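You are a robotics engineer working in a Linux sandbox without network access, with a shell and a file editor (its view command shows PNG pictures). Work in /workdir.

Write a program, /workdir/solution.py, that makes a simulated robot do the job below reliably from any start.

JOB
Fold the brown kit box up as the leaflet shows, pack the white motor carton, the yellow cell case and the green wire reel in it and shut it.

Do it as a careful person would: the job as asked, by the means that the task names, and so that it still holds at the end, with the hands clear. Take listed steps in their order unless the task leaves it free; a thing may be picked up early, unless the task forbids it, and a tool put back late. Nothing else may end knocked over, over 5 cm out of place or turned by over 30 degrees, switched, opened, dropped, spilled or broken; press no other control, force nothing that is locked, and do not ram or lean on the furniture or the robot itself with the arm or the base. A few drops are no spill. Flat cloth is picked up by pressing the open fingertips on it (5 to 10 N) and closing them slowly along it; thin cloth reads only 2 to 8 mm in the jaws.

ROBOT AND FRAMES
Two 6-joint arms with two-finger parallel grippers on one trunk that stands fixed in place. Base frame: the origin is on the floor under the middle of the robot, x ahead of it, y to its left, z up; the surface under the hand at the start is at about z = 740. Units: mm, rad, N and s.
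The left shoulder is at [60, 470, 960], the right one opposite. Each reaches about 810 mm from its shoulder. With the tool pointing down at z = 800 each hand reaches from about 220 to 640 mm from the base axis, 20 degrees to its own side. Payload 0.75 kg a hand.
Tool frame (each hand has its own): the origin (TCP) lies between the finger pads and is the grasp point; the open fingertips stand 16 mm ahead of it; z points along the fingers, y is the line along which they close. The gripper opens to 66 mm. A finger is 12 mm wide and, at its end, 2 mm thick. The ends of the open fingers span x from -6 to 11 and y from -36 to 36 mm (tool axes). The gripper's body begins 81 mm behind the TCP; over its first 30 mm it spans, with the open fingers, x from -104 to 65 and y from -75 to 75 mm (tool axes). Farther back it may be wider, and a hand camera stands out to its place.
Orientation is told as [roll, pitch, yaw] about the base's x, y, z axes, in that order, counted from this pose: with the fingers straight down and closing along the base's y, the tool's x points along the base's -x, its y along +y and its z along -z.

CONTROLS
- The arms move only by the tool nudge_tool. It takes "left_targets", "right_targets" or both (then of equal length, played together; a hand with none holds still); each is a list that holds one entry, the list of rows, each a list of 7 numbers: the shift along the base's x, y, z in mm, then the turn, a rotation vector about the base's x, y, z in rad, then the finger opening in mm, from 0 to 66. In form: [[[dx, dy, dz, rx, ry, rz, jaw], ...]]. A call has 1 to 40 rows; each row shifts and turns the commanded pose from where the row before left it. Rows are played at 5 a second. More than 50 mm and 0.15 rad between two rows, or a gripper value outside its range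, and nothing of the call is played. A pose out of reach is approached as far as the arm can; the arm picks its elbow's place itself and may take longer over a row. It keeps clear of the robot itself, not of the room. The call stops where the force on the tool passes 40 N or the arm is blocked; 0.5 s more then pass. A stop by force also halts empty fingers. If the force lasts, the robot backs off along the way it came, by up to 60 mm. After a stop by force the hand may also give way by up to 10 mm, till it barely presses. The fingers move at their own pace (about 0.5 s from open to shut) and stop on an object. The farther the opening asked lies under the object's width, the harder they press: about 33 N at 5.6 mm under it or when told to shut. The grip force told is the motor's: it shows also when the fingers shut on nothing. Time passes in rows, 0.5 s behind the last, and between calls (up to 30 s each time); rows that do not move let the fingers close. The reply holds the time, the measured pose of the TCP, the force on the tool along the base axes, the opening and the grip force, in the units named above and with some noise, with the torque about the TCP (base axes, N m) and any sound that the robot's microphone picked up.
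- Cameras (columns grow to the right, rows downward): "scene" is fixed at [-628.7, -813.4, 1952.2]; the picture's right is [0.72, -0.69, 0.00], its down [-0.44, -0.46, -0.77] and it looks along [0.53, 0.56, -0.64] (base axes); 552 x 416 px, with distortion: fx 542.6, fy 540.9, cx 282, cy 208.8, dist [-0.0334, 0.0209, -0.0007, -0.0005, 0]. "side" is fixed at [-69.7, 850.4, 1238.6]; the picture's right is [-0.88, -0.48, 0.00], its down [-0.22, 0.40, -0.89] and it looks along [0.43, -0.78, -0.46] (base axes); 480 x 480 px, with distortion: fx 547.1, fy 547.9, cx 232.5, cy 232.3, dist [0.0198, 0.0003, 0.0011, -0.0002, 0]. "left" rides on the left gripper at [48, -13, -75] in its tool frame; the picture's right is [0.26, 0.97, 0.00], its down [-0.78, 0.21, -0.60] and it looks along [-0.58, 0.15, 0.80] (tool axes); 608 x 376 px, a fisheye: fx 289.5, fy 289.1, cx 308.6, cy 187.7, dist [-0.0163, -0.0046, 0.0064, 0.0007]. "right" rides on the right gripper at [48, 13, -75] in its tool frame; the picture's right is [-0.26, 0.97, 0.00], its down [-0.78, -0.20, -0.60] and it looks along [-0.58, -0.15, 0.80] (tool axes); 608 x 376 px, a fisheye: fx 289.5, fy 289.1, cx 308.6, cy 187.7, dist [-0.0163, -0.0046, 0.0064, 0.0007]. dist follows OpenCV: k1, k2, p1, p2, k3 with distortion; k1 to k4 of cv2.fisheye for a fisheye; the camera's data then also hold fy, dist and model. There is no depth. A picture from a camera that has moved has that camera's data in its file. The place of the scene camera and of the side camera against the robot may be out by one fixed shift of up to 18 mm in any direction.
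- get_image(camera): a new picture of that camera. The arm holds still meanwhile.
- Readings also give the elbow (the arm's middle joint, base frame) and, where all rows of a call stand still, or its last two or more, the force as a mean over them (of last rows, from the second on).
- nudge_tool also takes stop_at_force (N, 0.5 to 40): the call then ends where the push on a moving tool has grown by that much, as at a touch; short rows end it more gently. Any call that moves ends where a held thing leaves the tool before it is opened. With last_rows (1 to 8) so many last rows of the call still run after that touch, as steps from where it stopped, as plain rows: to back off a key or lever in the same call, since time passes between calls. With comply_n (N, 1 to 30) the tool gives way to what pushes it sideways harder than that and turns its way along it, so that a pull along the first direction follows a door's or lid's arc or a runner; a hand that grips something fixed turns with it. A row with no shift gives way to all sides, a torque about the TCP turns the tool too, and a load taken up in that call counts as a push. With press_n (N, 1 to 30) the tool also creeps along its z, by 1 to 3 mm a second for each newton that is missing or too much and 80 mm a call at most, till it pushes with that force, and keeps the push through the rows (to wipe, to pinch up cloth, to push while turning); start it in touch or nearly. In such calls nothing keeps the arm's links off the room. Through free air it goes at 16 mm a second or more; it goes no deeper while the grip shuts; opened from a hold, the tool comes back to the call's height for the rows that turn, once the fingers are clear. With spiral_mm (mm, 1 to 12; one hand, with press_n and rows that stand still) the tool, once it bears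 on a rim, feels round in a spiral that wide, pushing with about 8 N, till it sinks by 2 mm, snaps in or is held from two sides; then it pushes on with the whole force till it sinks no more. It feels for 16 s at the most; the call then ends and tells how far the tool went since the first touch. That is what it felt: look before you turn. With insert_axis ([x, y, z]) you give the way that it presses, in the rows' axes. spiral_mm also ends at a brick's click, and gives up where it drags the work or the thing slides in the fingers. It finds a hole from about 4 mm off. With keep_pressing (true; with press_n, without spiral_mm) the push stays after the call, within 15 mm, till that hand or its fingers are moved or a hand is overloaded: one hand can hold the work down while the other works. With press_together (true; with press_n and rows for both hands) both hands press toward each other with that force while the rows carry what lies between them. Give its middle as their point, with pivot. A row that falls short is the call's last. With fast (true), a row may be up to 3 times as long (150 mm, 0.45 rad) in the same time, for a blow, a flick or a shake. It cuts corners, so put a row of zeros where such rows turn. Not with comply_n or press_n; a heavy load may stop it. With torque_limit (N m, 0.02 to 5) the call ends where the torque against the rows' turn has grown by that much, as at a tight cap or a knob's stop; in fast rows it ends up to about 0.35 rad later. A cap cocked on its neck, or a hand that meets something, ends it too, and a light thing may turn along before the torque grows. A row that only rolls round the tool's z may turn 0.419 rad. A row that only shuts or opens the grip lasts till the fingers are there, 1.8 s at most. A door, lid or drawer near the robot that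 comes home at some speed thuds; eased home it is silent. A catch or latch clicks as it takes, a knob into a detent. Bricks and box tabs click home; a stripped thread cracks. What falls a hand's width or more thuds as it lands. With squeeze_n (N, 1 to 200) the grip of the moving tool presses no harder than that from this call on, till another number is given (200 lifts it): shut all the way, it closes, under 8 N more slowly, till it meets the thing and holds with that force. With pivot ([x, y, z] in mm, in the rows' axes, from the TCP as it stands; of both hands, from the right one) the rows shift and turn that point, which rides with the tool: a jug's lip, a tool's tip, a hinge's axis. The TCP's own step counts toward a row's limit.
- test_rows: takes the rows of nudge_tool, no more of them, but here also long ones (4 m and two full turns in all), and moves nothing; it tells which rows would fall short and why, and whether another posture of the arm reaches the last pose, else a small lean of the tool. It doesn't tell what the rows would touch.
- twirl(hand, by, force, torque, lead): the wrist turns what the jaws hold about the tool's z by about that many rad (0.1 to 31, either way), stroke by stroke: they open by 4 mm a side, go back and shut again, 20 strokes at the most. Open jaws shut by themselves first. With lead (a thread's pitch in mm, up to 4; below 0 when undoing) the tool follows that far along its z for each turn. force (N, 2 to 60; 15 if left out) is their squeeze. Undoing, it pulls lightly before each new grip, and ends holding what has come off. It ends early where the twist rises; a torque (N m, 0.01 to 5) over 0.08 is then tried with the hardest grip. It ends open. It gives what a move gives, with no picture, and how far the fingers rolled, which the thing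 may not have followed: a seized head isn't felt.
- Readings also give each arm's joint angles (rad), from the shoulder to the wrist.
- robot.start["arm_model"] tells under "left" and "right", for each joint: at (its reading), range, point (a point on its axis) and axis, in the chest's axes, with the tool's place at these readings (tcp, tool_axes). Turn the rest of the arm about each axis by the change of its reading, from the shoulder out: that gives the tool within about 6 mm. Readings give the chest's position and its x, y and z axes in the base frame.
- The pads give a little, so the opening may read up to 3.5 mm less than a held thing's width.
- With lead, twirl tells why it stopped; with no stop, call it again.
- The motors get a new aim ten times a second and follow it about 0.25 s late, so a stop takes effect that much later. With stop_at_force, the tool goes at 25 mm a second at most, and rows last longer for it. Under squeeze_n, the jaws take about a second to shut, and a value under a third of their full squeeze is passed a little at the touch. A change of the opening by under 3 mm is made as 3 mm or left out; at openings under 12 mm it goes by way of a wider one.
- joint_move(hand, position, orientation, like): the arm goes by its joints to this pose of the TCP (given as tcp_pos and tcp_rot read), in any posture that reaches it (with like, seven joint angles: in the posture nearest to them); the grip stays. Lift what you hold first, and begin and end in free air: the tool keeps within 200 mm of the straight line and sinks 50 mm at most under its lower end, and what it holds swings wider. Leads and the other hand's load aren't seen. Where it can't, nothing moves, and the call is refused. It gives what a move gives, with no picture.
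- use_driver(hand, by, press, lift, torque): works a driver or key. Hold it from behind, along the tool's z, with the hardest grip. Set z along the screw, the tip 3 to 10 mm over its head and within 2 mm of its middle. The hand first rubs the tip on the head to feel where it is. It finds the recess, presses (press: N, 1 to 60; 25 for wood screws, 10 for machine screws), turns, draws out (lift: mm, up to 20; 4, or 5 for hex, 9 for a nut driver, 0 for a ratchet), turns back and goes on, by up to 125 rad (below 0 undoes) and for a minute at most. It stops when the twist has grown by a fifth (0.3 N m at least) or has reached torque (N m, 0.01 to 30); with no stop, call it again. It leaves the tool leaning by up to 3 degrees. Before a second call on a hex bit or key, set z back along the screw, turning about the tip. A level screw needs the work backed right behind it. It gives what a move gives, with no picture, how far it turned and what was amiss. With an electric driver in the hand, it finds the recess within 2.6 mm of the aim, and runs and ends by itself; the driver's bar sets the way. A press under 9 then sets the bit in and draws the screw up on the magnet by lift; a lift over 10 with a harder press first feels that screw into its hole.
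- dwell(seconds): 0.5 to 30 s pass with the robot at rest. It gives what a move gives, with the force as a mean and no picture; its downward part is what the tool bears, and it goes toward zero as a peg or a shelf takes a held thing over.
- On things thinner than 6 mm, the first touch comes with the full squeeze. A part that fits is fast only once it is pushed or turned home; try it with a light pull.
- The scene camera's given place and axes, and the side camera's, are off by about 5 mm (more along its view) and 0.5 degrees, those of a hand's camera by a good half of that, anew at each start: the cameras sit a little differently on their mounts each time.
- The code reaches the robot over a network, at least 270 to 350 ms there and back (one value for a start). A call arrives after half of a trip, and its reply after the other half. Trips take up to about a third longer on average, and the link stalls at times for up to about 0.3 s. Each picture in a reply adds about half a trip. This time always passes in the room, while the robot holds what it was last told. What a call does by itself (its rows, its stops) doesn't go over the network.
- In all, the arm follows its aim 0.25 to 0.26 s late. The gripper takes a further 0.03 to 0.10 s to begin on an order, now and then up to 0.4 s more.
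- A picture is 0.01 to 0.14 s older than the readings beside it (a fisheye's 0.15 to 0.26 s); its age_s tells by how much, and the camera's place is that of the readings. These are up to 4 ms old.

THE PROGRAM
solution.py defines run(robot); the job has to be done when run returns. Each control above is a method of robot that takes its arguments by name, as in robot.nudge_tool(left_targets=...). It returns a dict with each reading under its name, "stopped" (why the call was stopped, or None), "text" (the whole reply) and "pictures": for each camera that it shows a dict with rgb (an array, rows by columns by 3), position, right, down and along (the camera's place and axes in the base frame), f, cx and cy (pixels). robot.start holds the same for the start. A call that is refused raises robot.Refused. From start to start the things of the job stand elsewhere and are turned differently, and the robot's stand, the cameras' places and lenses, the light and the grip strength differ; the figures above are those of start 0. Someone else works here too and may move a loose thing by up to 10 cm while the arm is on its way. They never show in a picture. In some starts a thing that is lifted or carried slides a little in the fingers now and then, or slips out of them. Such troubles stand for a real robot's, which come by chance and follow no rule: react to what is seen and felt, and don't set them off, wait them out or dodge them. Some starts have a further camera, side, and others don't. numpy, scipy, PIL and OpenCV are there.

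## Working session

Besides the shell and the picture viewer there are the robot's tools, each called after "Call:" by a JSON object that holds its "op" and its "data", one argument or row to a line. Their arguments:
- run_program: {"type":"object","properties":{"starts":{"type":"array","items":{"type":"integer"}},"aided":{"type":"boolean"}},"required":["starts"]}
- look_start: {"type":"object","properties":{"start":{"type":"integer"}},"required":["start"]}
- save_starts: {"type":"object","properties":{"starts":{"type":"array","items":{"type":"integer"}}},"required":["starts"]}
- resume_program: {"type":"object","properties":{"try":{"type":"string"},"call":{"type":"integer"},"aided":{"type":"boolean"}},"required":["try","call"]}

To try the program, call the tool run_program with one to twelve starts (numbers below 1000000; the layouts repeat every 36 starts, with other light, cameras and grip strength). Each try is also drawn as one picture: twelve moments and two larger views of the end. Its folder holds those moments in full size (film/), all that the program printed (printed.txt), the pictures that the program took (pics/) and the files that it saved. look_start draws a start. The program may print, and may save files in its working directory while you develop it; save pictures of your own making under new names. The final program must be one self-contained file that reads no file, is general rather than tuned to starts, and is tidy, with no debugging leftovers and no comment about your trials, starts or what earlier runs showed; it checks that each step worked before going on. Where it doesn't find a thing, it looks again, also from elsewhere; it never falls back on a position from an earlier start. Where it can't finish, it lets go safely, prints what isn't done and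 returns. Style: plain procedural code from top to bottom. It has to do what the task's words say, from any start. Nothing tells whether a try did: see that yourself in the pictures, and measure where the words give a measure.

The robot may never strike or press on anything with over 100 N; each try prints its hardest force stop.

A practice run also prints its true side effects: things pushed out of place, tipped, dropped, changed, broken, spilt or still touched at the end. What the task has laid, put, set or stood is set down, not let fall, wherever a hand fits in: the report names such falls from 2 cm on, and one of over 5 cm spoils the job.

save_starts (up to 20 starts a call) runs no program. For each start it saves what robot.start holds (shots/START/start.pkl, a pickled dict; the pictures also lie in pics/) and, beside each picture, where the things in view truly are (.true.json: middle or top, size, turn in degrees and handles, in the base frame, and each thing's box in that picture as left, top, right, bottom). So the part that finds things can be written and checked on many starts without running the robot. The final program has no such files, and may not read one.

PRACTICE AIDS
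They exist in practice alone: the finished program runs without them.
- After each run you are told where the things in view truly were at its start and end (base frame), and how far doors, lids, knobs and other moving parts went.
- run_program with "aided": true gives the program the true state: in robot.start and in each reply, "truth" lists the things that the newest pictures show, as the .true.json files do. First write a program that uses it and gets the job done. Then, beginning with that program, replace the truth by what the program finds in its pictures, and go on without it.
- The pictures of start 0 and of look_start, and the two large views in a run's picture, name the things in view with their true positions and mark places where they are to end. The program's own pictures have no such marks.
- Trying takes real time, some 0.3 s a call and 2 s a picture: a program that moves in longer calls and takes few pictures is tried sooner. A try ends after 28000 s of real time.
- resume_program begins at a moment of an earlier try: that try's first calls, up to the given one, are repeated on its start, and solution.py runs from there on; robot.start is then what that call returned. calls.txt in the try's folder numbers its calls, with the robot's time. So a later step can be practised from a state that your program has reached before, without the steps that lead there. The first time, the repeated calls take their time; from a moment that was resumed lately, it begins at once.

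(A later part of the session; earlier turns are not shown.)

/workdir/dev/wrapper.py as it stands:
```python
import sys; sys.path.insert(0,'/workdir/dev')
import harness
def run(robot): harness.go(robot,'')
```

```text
truly, at the start (base frame, mm): brown kit box middle [444.0, 108.0, 741.0], turned 154.0 degrees; white motor carton middle [338.0, 338.0, 755.0], turned -93.0 degrees; brown kit box inside top [443.0, 106.0, 743.0], turned 154.0 degrees; yellow cell case middle [401.0, -481.0, 751.0], turned -117.0 degrees; green wire reel middle [618.0, 366.0, 754.0], turned 153.0 degrees; brown kit box lid middle [344.0, -96.0, 741.0], turned to 0.0 degrees (shut 90.0, open 0.0); brown kit box right front ear middle [396.0, 262.0, 741.0], turned to -0.0 degrees (shut 90.0, open 0.0); brown kit box left lid wing middle [433.0, -144.0, 741.0], turned to 0.0 degrees (shut 90.0, open 0.0); brown kit box lid flap middle [297.0, -192.0, 741.0], turned to 0.0 degrees (shut 90.0, open 0.0); brown kit box right lid wing middle [252.0, -55.0, 741.0], turned to 0.0 degrees (shut 90.0, open 0.0); brown kit box front wall middle [495.0, 212.0, 741.0], turned to -0.0 degrees (shut 90.0, open 0.0); brown kit box wall top middle [507.0, 237.0, 741.0], turned to -0.0 degrees (shut 90.0, open 0.0); brown kit box back wall middle [393.0, 3.0, 741.0], turned to -0.0 degrees (shut 90.0, open 0.0); brown kit box inner wall middle [519.0, 262.0, 741.0], turned to 0.0 degrees (shut 90.0, open 0.0); brown kit box right side middle [344.0, 157.0, 741.0], turned to 0.0 degrees (shut 90.0, open 0.0); brown kit box left back ear middle [493.0, -45.0, 741.0], turned to 0.0 degrees (shut 90.0, open 0.0)
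truly, at the end (base frame, mm): brown kit box middle [464.0, 20.0, 741.0], turned 91.0 degrees; white motor carton middle [482.0, 52.0, 758.0], turned -179.0 degrees; brown kit box inside top [462.0, 20.0, 743.0], turned 91.0 degrees; yellow cell case middle [483.0, -12.0, 754.0], turned -179.0 degrees; green wire reel middle [411.0, 18.0, 757.0], turned 168.0 degrees; brown kit box right lid wing middle [460.0, 103.0, 769.0], turned to 88.1 degrees (shut 90.0, open 0.0); brown kit box right side middle [462.0, 106.0, 766.0], turned to 91.2 degrees (shut 90.0, open 0.0); brown kit box left lid wing middle [463.0, -62.0, 769.0], turned to 88.1 degrees (shut 90.0, open 0.0); brown kit box left side middle [465.0, -66.0, 766.0], turned to 91.3 degrees (shut 90.0, open 0.0); brown kit box right back ear middle [374.0, 77.0, 765.0], turned to 89.6 degrees (shut 90.0, open 0.0); brown kit box left back ear middle [376.0, -39.0, 765.0], turned to 89.6 degrees (shut 90.0, open 0.0); brown kit box lid middle [459.0, 20.0, 788.0], turned to 91.9 degrees (shut 90.0, open 0.0); brown kit box right front ear middle [551.0, 79.0, 765.0], turned to 89.6 degrees (shut 90.0, open 0.0); brown kit box left front ear middle [553.0, -35.0, 765.0], turned to 89.6 degrees (shut 90.0, open 0.0); brown kit box back wall middle [372.0, 19.0, 766.0], turned to 89.9 degrees (shut 90.0, open 0.0); brown kit box wall top middle [552.0, 22.0, 791.0], turned to 89.3 degrees (shut 90.0, open 0.0)
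truly, parts that move: brown kit box lid turns from 90 (shut) to 0 (open) degrees: 0 at the start, -1.1 to 91.9 on the way, 91.9 at the end; brown kit box right front ear turns from 90 (shut) to 0 (open) degrees: -0 at the start, -73.7 to 154.3 on the way, 89.6 at the end; brown kit box left lid wing turns from 90 (shut) to 0 (open) degrees: 0 at the start, 0 to 128.3 on the way, 88.1 at the end; brown kit box lid flap turns from 90 (shut) to 0 (open) degrees: 0 at the start, 0 to 164.6 on the way, 95.7 at the end; brown kit box right lid wing turns from 90 (shut) to 0 (open) degrees: 0 at the start, 0 to 129.3 on the way, 88.1 at the end; brown kit box front wall turns from 90 (shut) to 0 (open) degrees: -0 at the start, -6.8 to 90.7 on the way, 89.4 at the end; brown kit box wall top turns from 90 (shut) to 0 (open) degrees: -0 at the start, -0.1 to 92.7 on the way, 89.3 at the end; brown kit box back wall turns from 90 (shut) to 0 (open) degrees: -0 at the start, -2.2 to 90.5 on the way, 89.9 at the end
The box is folded, packed and shut.

start 147: the program ran to its end; ended at 1228 s after 628 calls; force stops 0; side effects: none; picture: runs/159_start147/film.png
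truly, at the start (base frame, mm): brown kit box middle [480.0, 70.0, 741.0], turned 148.0 degrees; white motor carton middle [460.0, 416.0, 755.0], turned -14.0 degrees; brown kit box inside top [479.0, 69.0, 743.0], turned 148.0 degrees; yellow cell case middle [417.0, -436.0, 751.0], turned -123.0 degrees; green wire reel middle [447.0, 295.0, 754.0], turned 146.0 degrees; brown kit box right lid wing middle [272.0, -72.0, 741.0], turned to 0.0 degrees (shut 90.0, open 0.0); brown kit box lid middle [359.0, -123.0, 741.0], turned to -0.0 degrees (shut 90.0, open 0.0); brown kit box right back ear middle [324.0, 31.0, 741.0], turned to 0.0 degrees (shut 90.0, open 0.0); brown kit box back wall middle [418.0, -28.0, 741.0], turned to -0.0 degrees (shut 90.0, open 0.0); brown kit box lid flap middle [303.0, -213.0, 741.0], turned to 0.0 degrees (shut 90.0, open 0.0); brown kit box left lid wing middle [443.0, -179.0, 741.0], turned to 0.0 degrees (shut 90.0, open 0.0); brown kit box right side middle [386.0, 129.0, 741.0], turned to 0.0 degrees (shut 90.0, open 0.0); brown kit box left back ear middle [513.0, -87.0, 741.0], turned to 0.0 degrees (shut 90.0, open 0.0); brown kit box right front ear middle [448.0, 229.0, 741.0], turned to -0.0 degrees (shut 90.0, open 0.0); brown kit box left side middle [574.0, 11.0, 741.0], turned to 0.0 degrees (shut 90.0, open 0.0); brown kit box wall top middle [556.0, 192.0, 741.0], turned to -0.0 degrees (shut 90.0, open 0.0)
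truly, at the end (base frame, mm): brown kit box middle [478.0, 17.0, 741.0], turned 91.0 degrees; white motor carton middle [497.0, 49.0, 758.0], turned -179.0 degrees; brown kit box inside top [476.0, 17.0, 743.0], turned 91.0 degrees; yellow cell case middle [499.0, -15.0, 754.0], turned -180.0 degrees; green wire reel middle [424.0, 16.0, 757.0], turned -169.0 degrees; brown kit box right lid wing middle [474.0, 99.0, 768.0], turned to 87.9 degrees (shut 90.0, open 0.0); brown kit box right side middle [477.0, 103.0, 766.0], turned to 90.4 degrees (shut 90.0, open 0.0); brown kit box left lid wing middle [476.0, -66.0, 769.0], turned to 88.1 degrees (shut 90.0, open 0.0); brown kit box left side middle [478.0, -69.0, 766.0], turned to 91.3 degrees (shut 90.0, open 0.0); brown kit box right back ear middle [389.0, 75.0, 766.0], turned to 89.6 degrees (shut 90.0, open 0.0); brown kit box left back ear middle [390.0, -42.0, 765.0], turned to 89.6 degrees (shut 90.0, open 0.0); brown kit box lid middle [473.0, 17.0, 788.0], turned to 91.9 degrees (shut 90.0, open 0.0); brown kit box right front ear middle [565.0, 75.0, 766.0], turned to 89.6 degrees (shut 90.0, open 0.0); brown kit box left front ear middle [566.0, -39.0, 765.0], turned to 89.6 degrees (shut 90.0, open 0.0); brown kit box back wall middle [386.0, 16.0, 766.0], turned to 89.9 degrees (shut 90.0, open 0.0); brown kit box wall top middle [566.0, 18.0, 791.0], turned to 89.1 degrees (shut 90.0, open 0.0)
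truly, parts that move: brown kit box right lid wing turns from 90 (shut) to 0 (open) degrees: 0 at the start, 0 to 129 on the way, 87.9 at the end; brown kit box lid turns from 90 (shut) to 0 (open) degrees: -0 at the start, -1.2 to 92 on the way, 91.9 at the end; brown kit box right back ear turns from 90 (shut) to 0 (open) degrees: 0 at the start, -76 to 153.9 on the way, 89.6 at the end; brown kit box back wall turns from 90 (shut) to 0 (open) degrees: -0 at the start, -2.2 to 90.5 on the way, 89.9 at the end; brown kit box lid flap turns from 90 (shut) to 0 (open) degrees: 0 at the start, 0 to 168.5 on the way, 97.6 at the end; brown kit box left lid wing turns from 90 (shut) to 0 (open) degrees: 0 at the start, 0 to 128.5 on the way, 88.1 at the end; brown kit box right side turns from 90 (shut) to 0 (open) degrees: 0 at the start, 0 to 160.2 on the way, 90.4 at the end; brown kit box left back ear turns from 90 (shut) to 0 (open) degrees: 0 at the start, -72.9 to 155.7 on the way, 89.6 at the end
The box is folded, packed and shut.

start 148: the program ran to its end; ended at 1262 s after 635 calls; force stops 0; side effects: none; picture: runs/159_start148/film.png
truly, at the start (base frame, mm): brown kit box middle [450.0, 220.0, 741.0], turned 176.0 degrees; white motor carton middle [589.0, 501.0, 755.0], turned 64.0 degrees; brown kit box inside top [450.0, 218.0, 743.0], turned 176.0 degrees; yellow cell case middle [436.0, -302.0, 751.0], turned 157.0 degrees; green wire reel middle [413.0, 469.0, 754.0], turned 18.0 degrees; brown kit box right lid wing middle [332.0, -3.0, 741.0], turned to 0.0 degrees (shut 90.0, open 0.0); brown kit box right back ear middle [331.0, 112.0, 741.0], turned to 0.0 degrees (shut 90.0, open 0.0); brown kit box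 lid middle [433.0, -7.0, 741.0], turned to 0.0 degrees (shut 90.0, open 0.0); brown kit box right front ear middle [348.0, 345.0, 741.0], turned to -0.0 degrees (shut 90.0, open 0.0); brown kit box inner wall middle [462.0, 391.0, 741.0], turned to 0.0 degrees (shut 90.0, open 0.0); brown kit box wall top middle [460.0, 363.0, 741.0], turned to -0.0 degrees (shut 90.0, open 0.0); brown kit box back wall middle [441.0, 104.0, 741.0], turned to -0.0 degrees (shut 90.0, open 0.0); brown kit box lid flap middle [425.0, -113.0, 741.0], turned to 0.0 degrees (shut 90.0, open 0.0); brown kit box front wall middle [458.0, 336.0, 741.0], turned to -0.0 degrees (shut 90.0, open 0.0); brown kit box right side middle [339.0, 228.0, 741.0], turned to 0.0 degrees (shut 90.0, open 0.0); brown kit box left lid wing middle [534.0, -18.0, 741.0], turned to 0.0 degrees (shut 90.0, open 0.0)
truly, at the end (base frame, mm): brown kit box middle [463.0, 19.0, 741.0], turned 92.0 degrees; white motor carton middle [481.0, 51.0, 758.0], turned -178.0 degrees; brown kit box inside top [461.0, 19.0, 743.0], turned 92.0 degrees; yellow cell case middle [479.0, -14.0, 754.0], turned 1.0 degrees; green wire reel middle [409.0, 18.0, 757.0], turned 20.0 degrees; brown kit box right lid wing middle [458.0, 101.0, 769.0], turned to 88.0 degrees (shut 90.0, open 0.0); brown kit box right side middle [460.0, 105.0, 766.0], turned to 91.0 degrees (shut 90.0, open 0.0); brown kit box left lid wing middle [464.0, -64.0, 769.0], turned to 88.1 degrees (shut 90.0, open 0.0); brown kit box left side middle [466.0, -67.0, 766.0], turned to 91.3 degrees (shut 90.0, open 0.0); brown kit box right back ear middle [373.0, 74.0, 765.0], turned to 89.6 degrees (shut 90.0, open 0.0); brown kit box left back ear middle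 [377.0, -43.0, 765.0], turned to 89.6 degrees (shut 90.0, open 0.0); brown kit box right front ear middle [549.0, 79.0, 765.0], turned to 89.6 degrees (shut 90.0, open 0.0); brown kit box lid middle [458.0, 18.0, 788.0], turned to 91.8 degrees (shut 90.0, open 0.0); brown kit box left front ear middle [553.0, -35.0, 765.0], turned to 89.6 degrees (shut 90.0, open 0.0); brown kit box back wall middle [371.0, 15.0, 766.0], turned to 90.0 degrees (shut 90.0, open 0.0); brown kit box wall top middle [551.0, 22.0, 791.0], turned to 79.8 degrees (shut 90.0, open 0.0)
truly, parts that move: brown kit box right lid wing turns from 90 (shut) to 0 (open) degrees: 0 at the start, 0 to 128.7 on the way, 88 at the end; brown kit box right back ear turns from 90 (shut) to 0 (open) degrees: 0 at the start, -74.1 to 154.3 on the way, 89.6 at the end; brown kit box lid turns from 90 (shut) to 0 (open) degrees: 0 at the start, -1.2 to 91.9 on the way, 91.8 at the end; brown kit box right front ear turns from 90 (shut) to 0 (open) degrees: -0 at the start, -74.1 to 154.1 on the way, 89.6 at the end; brown kit box inner wall turns from 90 (shut) to 0 (open) degrees: 0 at the start, 0 to 133.3 on the way, 99.2 at the end; brown kit box wall top turns from 90 (shut) to 0 (open) degrees: -0 at the start, -0.1 to 81.9 on the way, 79.8 at the end; brown kit box back wall turns from 90 (shut) to 0 (open) degrees: -0 at the start, -2.3 to 90.5 on the way, 90 at the end; brown kit box lid flap turns from 90 (shut) to 0 (open) degrees: 0 at the start, 0 to 167 on the way, 97.1 at the end
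The box is folded, packed and shut.

start 149: the program ran to its end; ended at 1387 s after 755 calls; force stops 1, the hardest at 40 N; side effects: none; picture: runs/159_start149/film.png
truly, at the start (base frame, mm): brown kit box middle [467.0, 64.0, 741.0], turned 0.0 degrees; white motor carton middle [645.0, 442.0, 755.0], turned 177.0 degrees; brown kit box inside top [467.0, 66.0, 743.0], turned 0.0 degrees; yellow cell case middle [516.0, -276.0, 751.0], turned -17.0 degrees; green wire reel middle [476.0, 453.0, 754.0], turned 57.0 degrees; brown kit box left front ear middle [356.0, -54.0, 741.0], turned to -0.0 degrees (shut 90.0, open 0.0); brown kit box left lid wing middle [365.0, 294.0, 741.0], turned to 0.0 degrees (shut 90.0, open 0.0); brown kit box lid flap middle [467.0, 398.0, 741.0], turned to 0.0 degrees (shut 90.0, open 0.0); brown kit box left side middle [356.0, 64.0, 741.0], turned to 0.0 degrees (shut 90.0, open 0.0); brown kit box lid middle [467.0, 291.0, 741.0], turned to 0.0 degrees (shut 90.0, open 0.0); brown kit box front wall middle [467.0, -52.0, 741.0], turned to -0.0 degrees (shut 90.0, open 0.0); brown kit box wall top middle [467.0, -80.0, 741.0], turned to -0.0 degrees (shut 90.0, open 0.0); brown kit box left back ear middle [356.0, 180.0, 741.0], turned to 0.0 degrees (shut 90.0, open 0.0); brown kit box inner wall middle [467.0, -108.0, 741.0], turned to 0.0 degrees (shut 90.0, open 0.0); brown kit box right lid wing middle [568.0, 295.0, 741.0], turned to 0.0 degrees (shut 90.0, open 0.0); brown kit box back wall middle [467.0, 180.0, 741.0], turned to -0.0 degrees (shut 90.0, open 0.0)
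truly, at the end (base frame, mm): brown kit box middle [462.0, -18.0, 741.0], turned 91.0 degrees; white motor carton middle [478.0, 12.0, 758.0], turned -180.0 degrees; brown kit box inside top [460.0, -18.0, 743.0], turned 91.0 degrees; yellow cell case middle [478.0, -51.0, 754.0], turned -180.0 degrees; green wire reel middle [409.0, -17.0, 757.0], turned 58.0 degrees; brown kit box left lid wing middle [460.0, -100.0, 769.0], turned to 88.0 degrees (shut 90.0, open 0.0); brown kit box left side middle [463.0, -104.0, 766.0], turned to 90.6 degrees (shut 90.0, open 0.0); brown kit box right lid wing middle [458.0, 65.0, 769.0], turned to 88.1 degrees (shut 90.0, open 0.0); brown kit box right side middle [461.0, 68.0, 766.0], turned to 91.3 degrees (shut 90.0, open 0.0); brown kit box left back ear middle [374.0, -77.0, 766.0], turned to 89.6 degrees (shut 90.0, open 0.0); brown kit box right back ear middle [373.0, 40.0, 765.0], turned to 89.6 degrees (shut 90.0, open 0.0); brown kit box lid middle [457.0, -18.0, 788.0], turned to 91.8 degrees (shut 90.0, open 0.0); brown kit box left front ear middle [551.0, -74.0, 766.0], turned to 89.6 degrees (shut 90.0, open 0.0); brown kit box right front ear middle [550.0, 40.0, 765.0], turned to 89.6 degrees (shut 90.0, open 0.0); brown kit box back wall middle [370.0, -19.0, 766.0], turned to 89.8 degrees (shut 90.0, open 0.0); brown kit box wall top middle [550.0, -17.0, 791.0], turned to 88.6 degrees (shut 90.0, open 0.0)
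truly, parts that move: brown kit box left front ear turns from 90 (shut) to 0 (open) degrees: -0 at the start, -75 to 155 on the way, 89.6 at the end; brown kit box left lid wing turns from 90 (shut) to 0 (open) degrees: 0 at the start, 0 to 128.8 on the way, 88 at the end; brown kit box lid flap turns from 90 (shut) to 0 (open) degrees: 0 at the start, 0 to 165.8 on the way, 97.1 at the end; brown kit box left side turns from 90 (shut) to 0 (open) degrees: 0 at the start, 0 to 159.9 on the way, 90.6 at the end; brown kit box lid turns from 90 (shut) to 0 (open) degrees: 0 at the start, -1.1 to 91.9 on the way, 91.8 at the end; brown kit box front wall turns from 90 (shut) to 0 (open) degrees: -0 at the start, -8.6 to 90.7 on the way, 89.4 at the end; brown kit box wall top turns from 90 (shut) to 0 (open) degrees: -0 at the start, -0 to 94.9 on the way, 88.6 at the end; brown kit box left back ear turns from 90 (shut) to 0 (open) degrees: 0 at the start, -75 to 154.5 on the way, 89.6 at the end
moving the motor carton aside: the motor carton is not in the fingers
folding the side- panel: stopped in row 26 (left hand): the force on the tool passed its limit at 40 N (the readings are from after the stop); the commanded pose is now the measured one
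The box is folded, packed and shut.
```

```bash
cd /workdir; sed -n '/^def call/,/^def real/p; /^def astride/,/^def on_lid/p' final.py; grep -n "heard" final.py
```

```text
def call(control, **arguments):
    """Calls the robot and keeps its readings and the sounds that it has picked up, which may come with any reply."""
    reply = getattr(LINK['robot'], control)(**arguments)
    LINK['reply'] = {**LINK['reply'], **reply}
    LINK['heard'] += str(reply.get('heard', ''))
    return reply


def real(hand):
def astride(inside, z, tilt, apart, inward=0, down=0, jaw=None):
    """The left hand over the front wall: its inner fingertip so far inside the crease, the hand leaning out by tilt."""
    rolled = turn('x', tilt)
    half, axes = rolled @ [0, apart / 2, 0], rolled @ lean(180, 3)
    jaw = apart if jaw is None else jaw
    return pose([-45, inside - 91.5, z] - half, axes, jaw, (0, inward, -down), TIP + axes.T @ half)


def pinch_wall(z):
    """Closes the left fingers on the front wall and its inner wall at this height."""
    closing = (18, 19), (15, 16), (12, 13), *[(8.4, 10)] * 4
    follow({'left': [astride(inside, z, 0, apart, 0, 3, 0) for inside, apart in closing]})


def press_tabs(y):
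    """The left hand holds the front wall closed and the right presses on its top. Tells whether the tabs went home."""
    def ridge(z, force=0):
        return world([66, y, z]) + 2 * np.sign(axes[2, 1]) * axes[:, 1], axes, 0, (0, 0, -force)

    axes, home = eased('right', world([66, y, 52]), turned(lean(225, 32, -90)), 1.0)[1], False
    travel({'right': ridge(72)}, 812)
    follow({'right': [ridge(*key) for key in ((66,), (62,), (58,), (56, 4), (55, 8), (54, 12), (53, 16))],
            'left': [astride(8.4, 19, 0, 10, 0, 3, 0)]}, squeeze_n=8)
    top = fingertips('right')[2]
    try:
        for force in (24, 28, 31, 33):
            if 'click' not in LINK['heard'] and fingertips('right')[2] > 46:
                follow({'right': [ridge(52, force - less) for less in (3, 1, 0)],
                        'left': [astride(8.4, 17, 0, 10, 0, 10, 0)]})
        entered = 'click' in LINK['heard'] or 46 < fingertips('right')[2] < top - 2.8
        follow({'left': [astride(8.4, 17, 0, 10, 0, 0, jaw) for jaw in (0, 12, 12, 15, 15)], 'right': [ridge(52, 24)]})
        if entered:     # the tabs go all the way only once the wall is let go
            follow({'right': [ridge(51, force) for force in (23, 26, 28, 28, 28)]})
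            home = True
    except Trouble as why:
        print(f'pressing the tabs home: {why}')
    follow({'right': [ridge(*key) for key in ((53, 12), (55, 4), (60,), (68,), (78,))],
            'left': [astride(8.4, 19, 0, 10, jaw=15)]})
    for hand in SIDE:
        correct_command(hand, joints(hand))
    return home


def roll_front():
    """Raises the front wall, rolls its inner wall over the ears, pinches both and presses the tabs home."""
    pin('right', *FLAPS['inner'][5:], 20)
    LINK['heard'] = ''
    if BOX['front'] + BOX['inner'] < 22:
        start_flap('inner')
    if BOX['front'] < 30:   # the shut fingers lift the wall from well under its edge and open on the way over it
        rise = [(-120, 12, 31, 0, 0, 0), (-109, 2.5, 31, 0, 0, 0), (-105, 2.5, 31, 0, 1, 0), (-98, 6, 33, 0, 3, 0),
                (-86, 14, 35, 0, 3, 0), (-74, 26, 35, 0, 3, 0), (-59, 42, 35, 0, 3, 0), (-41, 56, 35, 0, 2, 0),
                (-31, 63, 35, 30, 1, 0), (-22, 67, 35, 62, 1, 0), (0, 69, 35, 62, 1, 0), (16, 68, 35, 62, 1, 1),
                (31, 62, 35, 55, 2, 2)]
    else:                   # the outer finger sets the wall upright while the inner one stays clear above it
        rise = [(-14, 92, 45, 66, 0, 0), (-8, 80, 45, 66, 0, 0), (12, 80, 45, 66, 1, 0), (28, 80, 45, 66, 3, 0),
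                (43, 80, 45, 66, 4, 0), (41, 67, 38, 55, 4, 1)]
    roll = [(35, 54, 30, 44, 2, 4), (34, 44, 22, 39.5, 0, 7), (31, 35, 17, 35, 0, 7), (25, 27, 10, 28, 0, 5),
            (20, 22, 4, 22, 0, 3)]
    travel({'left': astride(*rise[0])})
    BOX.update(front=52, top=39, inner=78)
    follow({'left': [astride(*key) for key in between(rise + roll, 3)]}, squeeze_n=200)
    pinch_wall(20)
    lift('right', 75)
    for z in (12, 9):       # a weak grip needs the longer lever near the inner wall's edge
        if gap('left') > 13:
            follow({'left': [astride(20, height, 0, 24, 0, 2) for height in np.linspace(20, z, 4)]})
            pinch_wall(z)
            call('dwell', seconds=4)
    if not 5 < gap('left') < 13:
        raise Trouble('the inner wall did not close')
    follow({'left': [astride(8.4, 19, 0, 10, 0, 3, 0)] * 2}, squeeze_n=8)
    for y in fingertips('left')[1] + np.array([1.3, -2.2, -5.5, 4.5]):
        if press_tabs(y) or 'click' in LINK['heard'] and press_tabs(y):
            BOX.update(front=90, top=92, inner=87)
            break
    follow({'left': [astride(8.4, z, 0, 10, jaw=jaw) for z, jaw in ((20, 30), (20, 50), (40, 50), (65, 50), (85, 50))]},
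           squeeze_n=200)
    lift('right')


def on_lid(back, lid, along, outside=0):
154:    LINK['heard'] += str(reply.get('heard', ''))
1055:            if 'click' not in LINK['heard'] and fingertips('right')[2] > 46:
1058:        entered = 'click' in LINK['heard'] or 46 < fingertips('right')[2] < top - 2.8
1075:    LINK['heard'] = ''
1102:        if press_tabs(y) or 'click' in LINK['heard'] and press_tabs(y):
1571:    LINK.update(robot=robot, reply=robot.start, heard='', packed=False, pressed=False, lever=1)
```

View /workdir/runs/159_start148/film.png

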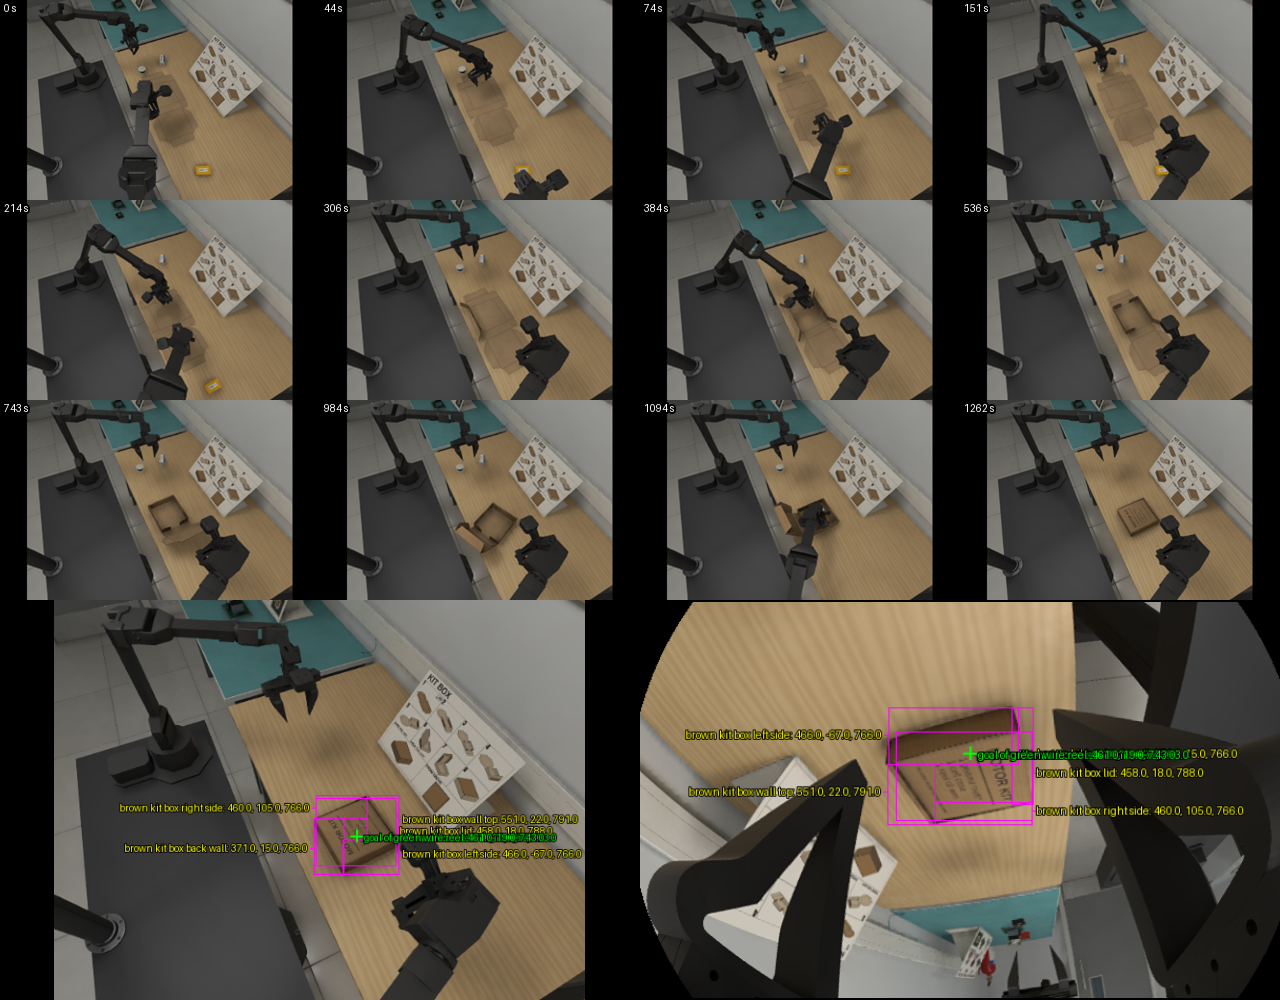

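```bash
cd /workdir; cp dev/wrapper.py solution.py
```

```text
(no output)
```

Call:
{"op": "run_program", "data": {
  "starts": [148,140],
  "aided": true
}}

```text
start 148: the program ran to its end; ended at 1575 s after 1006 calls; force stops 5, the hardest at 43 N; side effects: none; picture: runs/160_start148/film.png
truly, at the start (base frame, mm): brown kit box middle [450.0, 220.0, 741.0], turned 176.0 degrees; white motor carton middle [589.0, 501.0, 755.0], turned 64.0 degrees; brown kit box inside top [450.0, 218.0, 743.0], turned 176.0 degrees; yellow cell case middle [436.0, -302.0, 751.0], turned 157.0 degrees; green wire reel middle [413.0, 469.0, 754.0], turned 18.0 degrees; brown kit box right lid wing middle [332.0, -3.0, 741.0], turned to 0.0 degrees (shut 90.0, open 0.0); brown kit box right back ear middle [331.0, 112.0, 741.0], turned to 0.0 degrees (shut 90.0, open 0.0); brown kit box lid middle [433.0, -7.0, 741.0], turned to 0.0 degrees (shut 90.0, open 0.0); brown kit box right front ear middle [348.0, 345.0, 741.0], turned to -0.0 degrees (shut 90.0, open 0.0); brown kit box inner wall middle [462.0, 391.0, 741.0], turned to 0.0 degrees (shut 90.0, open 0.0); brown kit box wall top middle [460.0, 363.0, 741.0], turned to -0.0 degrees (shut 90.0, open 0.0); brown kit box back wall middle [441.0, 104.0, 741.0], turned to -0.0 degrees (shut 90.0, open 0.0); brown kit box lid flap middle [425.0, -113.0, 741.0], turned to 0.0 degrees (shut 90.0, open 0.0); brown kit box front wall middle [458.0, 336.0, 741.0], turned to -0.0 degrees (shut 90.0, open 0.0); brown kit box right side middle [339.0, 228.0, 741.0], turned to 0.0 degrees (shut 90.0, open 0.0); brown kit box left lid wing middle [534.0, -18.0, 741.0], turned to 0.0 degrees (shut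 90.0, open 0.0)
truly, at the end (base frame, mm): brown kit box middle [433.0, 48.0, 741.0], turned -178.0 degrees; white motor carton middle [589.0, 501.0, 755.0], turned 64.0 degrees; brown kit box inside top [433.0, 46.0, 743.0], turned -178.0 degrees; yellow cell case middle [438.0, -385.0, 751.0], turned -179.0 degrees; green wire reel middle [406.0, 495.0, 754.0], turned 18.0 degrees; brown kit box wall top middle [429.0, 169.0, 784.0], turned to 41.0 degrees (shut 90.0, open 0.0); brown kit box inner wall middle [429.0, 145.0, 790.0], turned to 79.1 degrees (shut 90.0, open 0.0); brown kit box lid flap middle [444.0, -286.0, 742.0], turned to 0.5 degrees (shut 90.0, open 0.0); brown kit box lid middle [441.0, -180.0, 742.0], turned to -0.1 degrees (shut 90.0, open 0.0); brown kit box front wall middle [429.0, 154.0, 761.0], turned to 52.3 degrees (shut 90.0, open 0.0); brown kit box right lid wing middle [340.0, -186.0, 742.0], turned to 0.8 degrees (shut 90.0, open 0.0); brown kit box right front ear middle [373.0, 134.0, 765.0], turned to 88.6 degrees (shut 90.0, open 0.0); brown kit box left front ear middle [486.0, 138.0, 765.0], turned to 88.5 degrees (shut 90.0, open 0.0); brown kit box left lid wing middle [542.0, -179.0, 742.0], turned to 0.9 degrees (shut 90.0, open 0.0); brown kit box right back ear middle [378.0, -44.0, 765.0], turned to 86.2 degrees (shut 90.0, open 0.0); brown kit box back wall middle [437.0, -69.0, 742.0], turned to 0.1 degrees (shut 90.0, open 0.0)
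truly, parts that move: brown kit box right lid wing turns from 90 (shut) to 0 (open) degrees: 0 at the start, 0 to 1 on the way, 0.8 at the end; brown kit box right back ear turns from 90 (shut) to 0 (open) degrees: 0 at the start, -73.7 to 153.8 on the way, 86.2 at the end; brown kit box lid turns from 90 (shut) to 0 (open) degrees: 0 at the start, -1.6 to 2.9 on the way, -0.1 at the end; brown kit box right front ear turns from 90 (shut) to 0 (open) degrees: -0 at the start, -73.7 to 154 on the way, 88.6 at the end; brown kit box inner wall turns from 90 (shut) to 0 (open) degrees: 0 at the start, 0 to 140.4 on the way, 79.1 at the end; brown kit box wall top turns from 90 (shut) to 0 (open) degrees: -0 at the start, -0.1 to 71.4 on the way, 41 at the end; brown kit box back wall turns from 90 (shut) to 0 (open) degrees: -0 at the start, -2.6 to 2.9 on the way, 0.1 at the end; brown kit box lid flap turns from 90 (shut) to 0 (open) degrees: 0 at the start, 0 to 0.6 on the way, 0.5 at the end
pressing the tabs home: stopped in row 3 (right hand): the force on the tool passed its limit at 40 N (the readings are from after the stop); the commanded pose is now the measured one
pressing the tabs home: stopped in row 3 (right hand): the force on the tool passed its limit at 42 N (the readings are from after the stop); the commanded pose is now the measured one
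pressing the tabs home: stopped in row 3 (right hand): the force on the tool passed its limit at 40 N (the readings are from after the stop); the commanded pose is now the measured one
pressing the tabs home: stopped in row 3 (right hand): the force on the tool passed its limit at 40 N (the readings are from after the stop); the commanded pose is now the measured one
pressing the tabs home: the robot has eased off
pressing the tabs home: stopped in row 3 (right hand): the force on the tool passed its limit at 43 N (the readings are from after the stop); the commanded pose is now the measured one
Not done: rolling the front wall did not work.

start 140: the program ran to its end; ended at 2037 s after 1231 calls; force stops 8, the hardest at 40 N; side effects: none; picture: runs/160_start140/film.png
truly, at the start (base frame, mm): brown kit box middle [326.0, 74.0, 741.0], turned -168.0 degrees; white motor carton middle [499.0, 311.0, 755.0], turned -75.0 degrees; brown kit box inside top [326.0, 72.0, 743.0], turned -168.0 degrees; yellow cell case middle [384.0, -451.0, 751.0], turned 110.0 degrees; green wire reel middle [309.0, 411.0, 754.0], turned 113.0 degrees; brown kit box left front ear middle [411.0, 211.0, 741.0], turned to -0.0 degrees (shut 90.0, open 0.0); brown kit box inner wall middle [291.0, 242.0, 741.0], turned to 0.0 degrees (shut 90.0, open 0.0); brown kit box wall top middle [297.0, 215.0, 741.0], turned to -0.0 degrees (shut 90.0, open 0.0); brown kit box front wall middle [302.0, 188.0, 741.0], turned to -0.0 degrees (shut 90.0, open 0.0); brown kit box right back ear middle [240.0, -62.0, 741.0], turned to 0.0 degrees (shut 90.0, open 0.0); brown kit box back wall middle [349.0, -40.0, 741.0], turned to -0.0 degrees (shut 90.0, open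 0.0); brown kit box right lid wing middle [273.0, -172.0, 741.0], turned to 0.0 degrees (shut 90.0, open 0.0); brown kit box right side middle [217.0, 51.0, 741.0], turned to 0.0 degrees (shut 90.0, open 0.0); brown kit box lid middle [371.0, -149.0, 741.0], turned to 0.0 degrees (shut 90.0, open 0.0); brown kit box left side middle [435.0, 96.0, 741.0], turned to 0.0 degrees (shut 90.0, open 0.0); brown kit box left back ear middle [458.0, -18.0, 741.0], turned to 0.0 degrees (shut 90.0, open 0.0)
truly, at the end (base frame, mm): brown kit box middle [459.0, 17.0, 741.0], turned 91.0 degrees; white motor carton middle [475.0, 49.0, 758.0], turned -179.0 degrees; brown kit box inside top [457.0, 17.0, 743.0], turned 91.0 degrees; yellow cell case middle [476.0, -17.0, 754.0], turned -179.0 degrees; green wire reel middle [406.0, 17.0, 757.0], turned 129.0 degrees; brown kit box right lid wing middle [455.0, 99.0, 769.0], turned to 88.0 degrees (shut 90.0, open 0.0); brown kit box right side middle [458.0, 103.0, 766.0], turned to 91.0 degrees (shut 90.0, open 0.0); brown kit box left lid wing middle [458.0, -66.0, 769.0], turned to 88.0 degrees (shut 90.0, open 0.0); brown kit box left side middle [460.0, -69.0, 766.0], turned to 91.1 degrees (shut 90.0, open 0.0); brown kit box right back ear middle [370.0, 74.0, 765.0], turned to 89.6 degrees (shut 90.0, open 0.0); brown kit box left back ear middle [371.0, -43.0, 765.0], turned to 89.6 degrees (shut 90.0, open 0.0); brown kit box right front ear middle [547.0, 75.0, 765.0], turned to 89.6 degrees (shut 90.0, open 0.0); brown kit box lid middle [454.0, 17.0, 788.0], turned to 91.9 degrees (shut 90.0, open 0.0); brown kit box left front ear middle [548.0, -39.0, 765.0], turned to 89.6 degrees (shut 90.0, open 0.0);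 box leaflet middle [682.0, 106.0, 873.0], turned -88.0 degrees; brown kit box back wall middle [367.0, 15.0, 766.0], turned to 89.9 degrees (shut 90.0, open 0.0)
truly, parts that move: brown kit box left front ear turns from 90 (shut) to 0 (open) degrees: -0 at the start, -76.1 to 154.5 on the way, 89.6 at the end; brown kit box inner wall turns from 90 (shut) to 0 (open) degrees: 0 at the start, 0 to 140.5 on the way, 88.5 at the end; brown kit box wall top turns from 90 (shut) to 0 (open) degrees: -0 at the start, -0.1 to 94.9 on the way, 90.7 at the end; brown kit box front wall turns from 90 (shut) to 0 (open) degrees: -0 at the start, -6.2 to 90.7 on the way, 89.4 at the end; brown kit box right back ear turns from 90 (shut) to 0 (open) degrees: 0 at the start, -73 to 154.2 on the way, 89.6 at the end; brown kit box back wall turns from 90 (shut) to 0 (open) degrees: -0 at the start, -2.5 to 90.5 on the way, 89.9 at the end; brown kit box right lid wing turns from 90 (shut) to 0 (open) degrees: 0 at the start, 0 to 129.6 on the way, 88 at the end; brown kit box right side turns from 90 (shut) to 0 (open) degrees: 0 at the start, 0 to 159.3 on the way, 91 at the end
pressing the tabs home: stopped in row 3 (right hand): the force on the tool passed its limit at 40 N (the readings are from after the stop); the commanded pose is now the measured one
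pressing the tabs home: stopped in row 3 (right hand): the force on the tool passed its limit at 40 N (the readings are from after the stop); the commanded pose is now the measured one
pressing the tabs home: stopped in row 3 (right hand): the force on the tool passed its limit at 40 N (the readings are from after the stop); the commanded pose is now the measured one
pressing the tabs home: stopped in row 3 (right hand): the force on the tool passed its limit at 40 N (the readings are from after the stop); the commanded pose is now the measured one
pressing the tabs home: stopped in row 3 (right hand): the force on the tool passed its limit at 40 N (the readings are from after the stop); the commanded pose is now the measured one
pressing the tabs home: stopped in row 3 (right hand): the force on the tool passed its limit at 40 N (the readings are from after the stop); the commanded pose is now the measured one
pressing the tabs home: the robot has eased off
pressing the tabs home: stopped in row 3 (right hand): the force on the tool passed its limit at 40 N (the readings are from after the stop); the commanded pose is now the measured one
pressing the tabs home: the robot has eased off
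pressing the tabs home: stopped in row 3 (right hand): the force on the tool passed its limit at 40 N (the readings are from after the stop); the commanded pose is now the measured one
pressing the tabs home: the robot has eased off
The box is folded, packed and shut.
```

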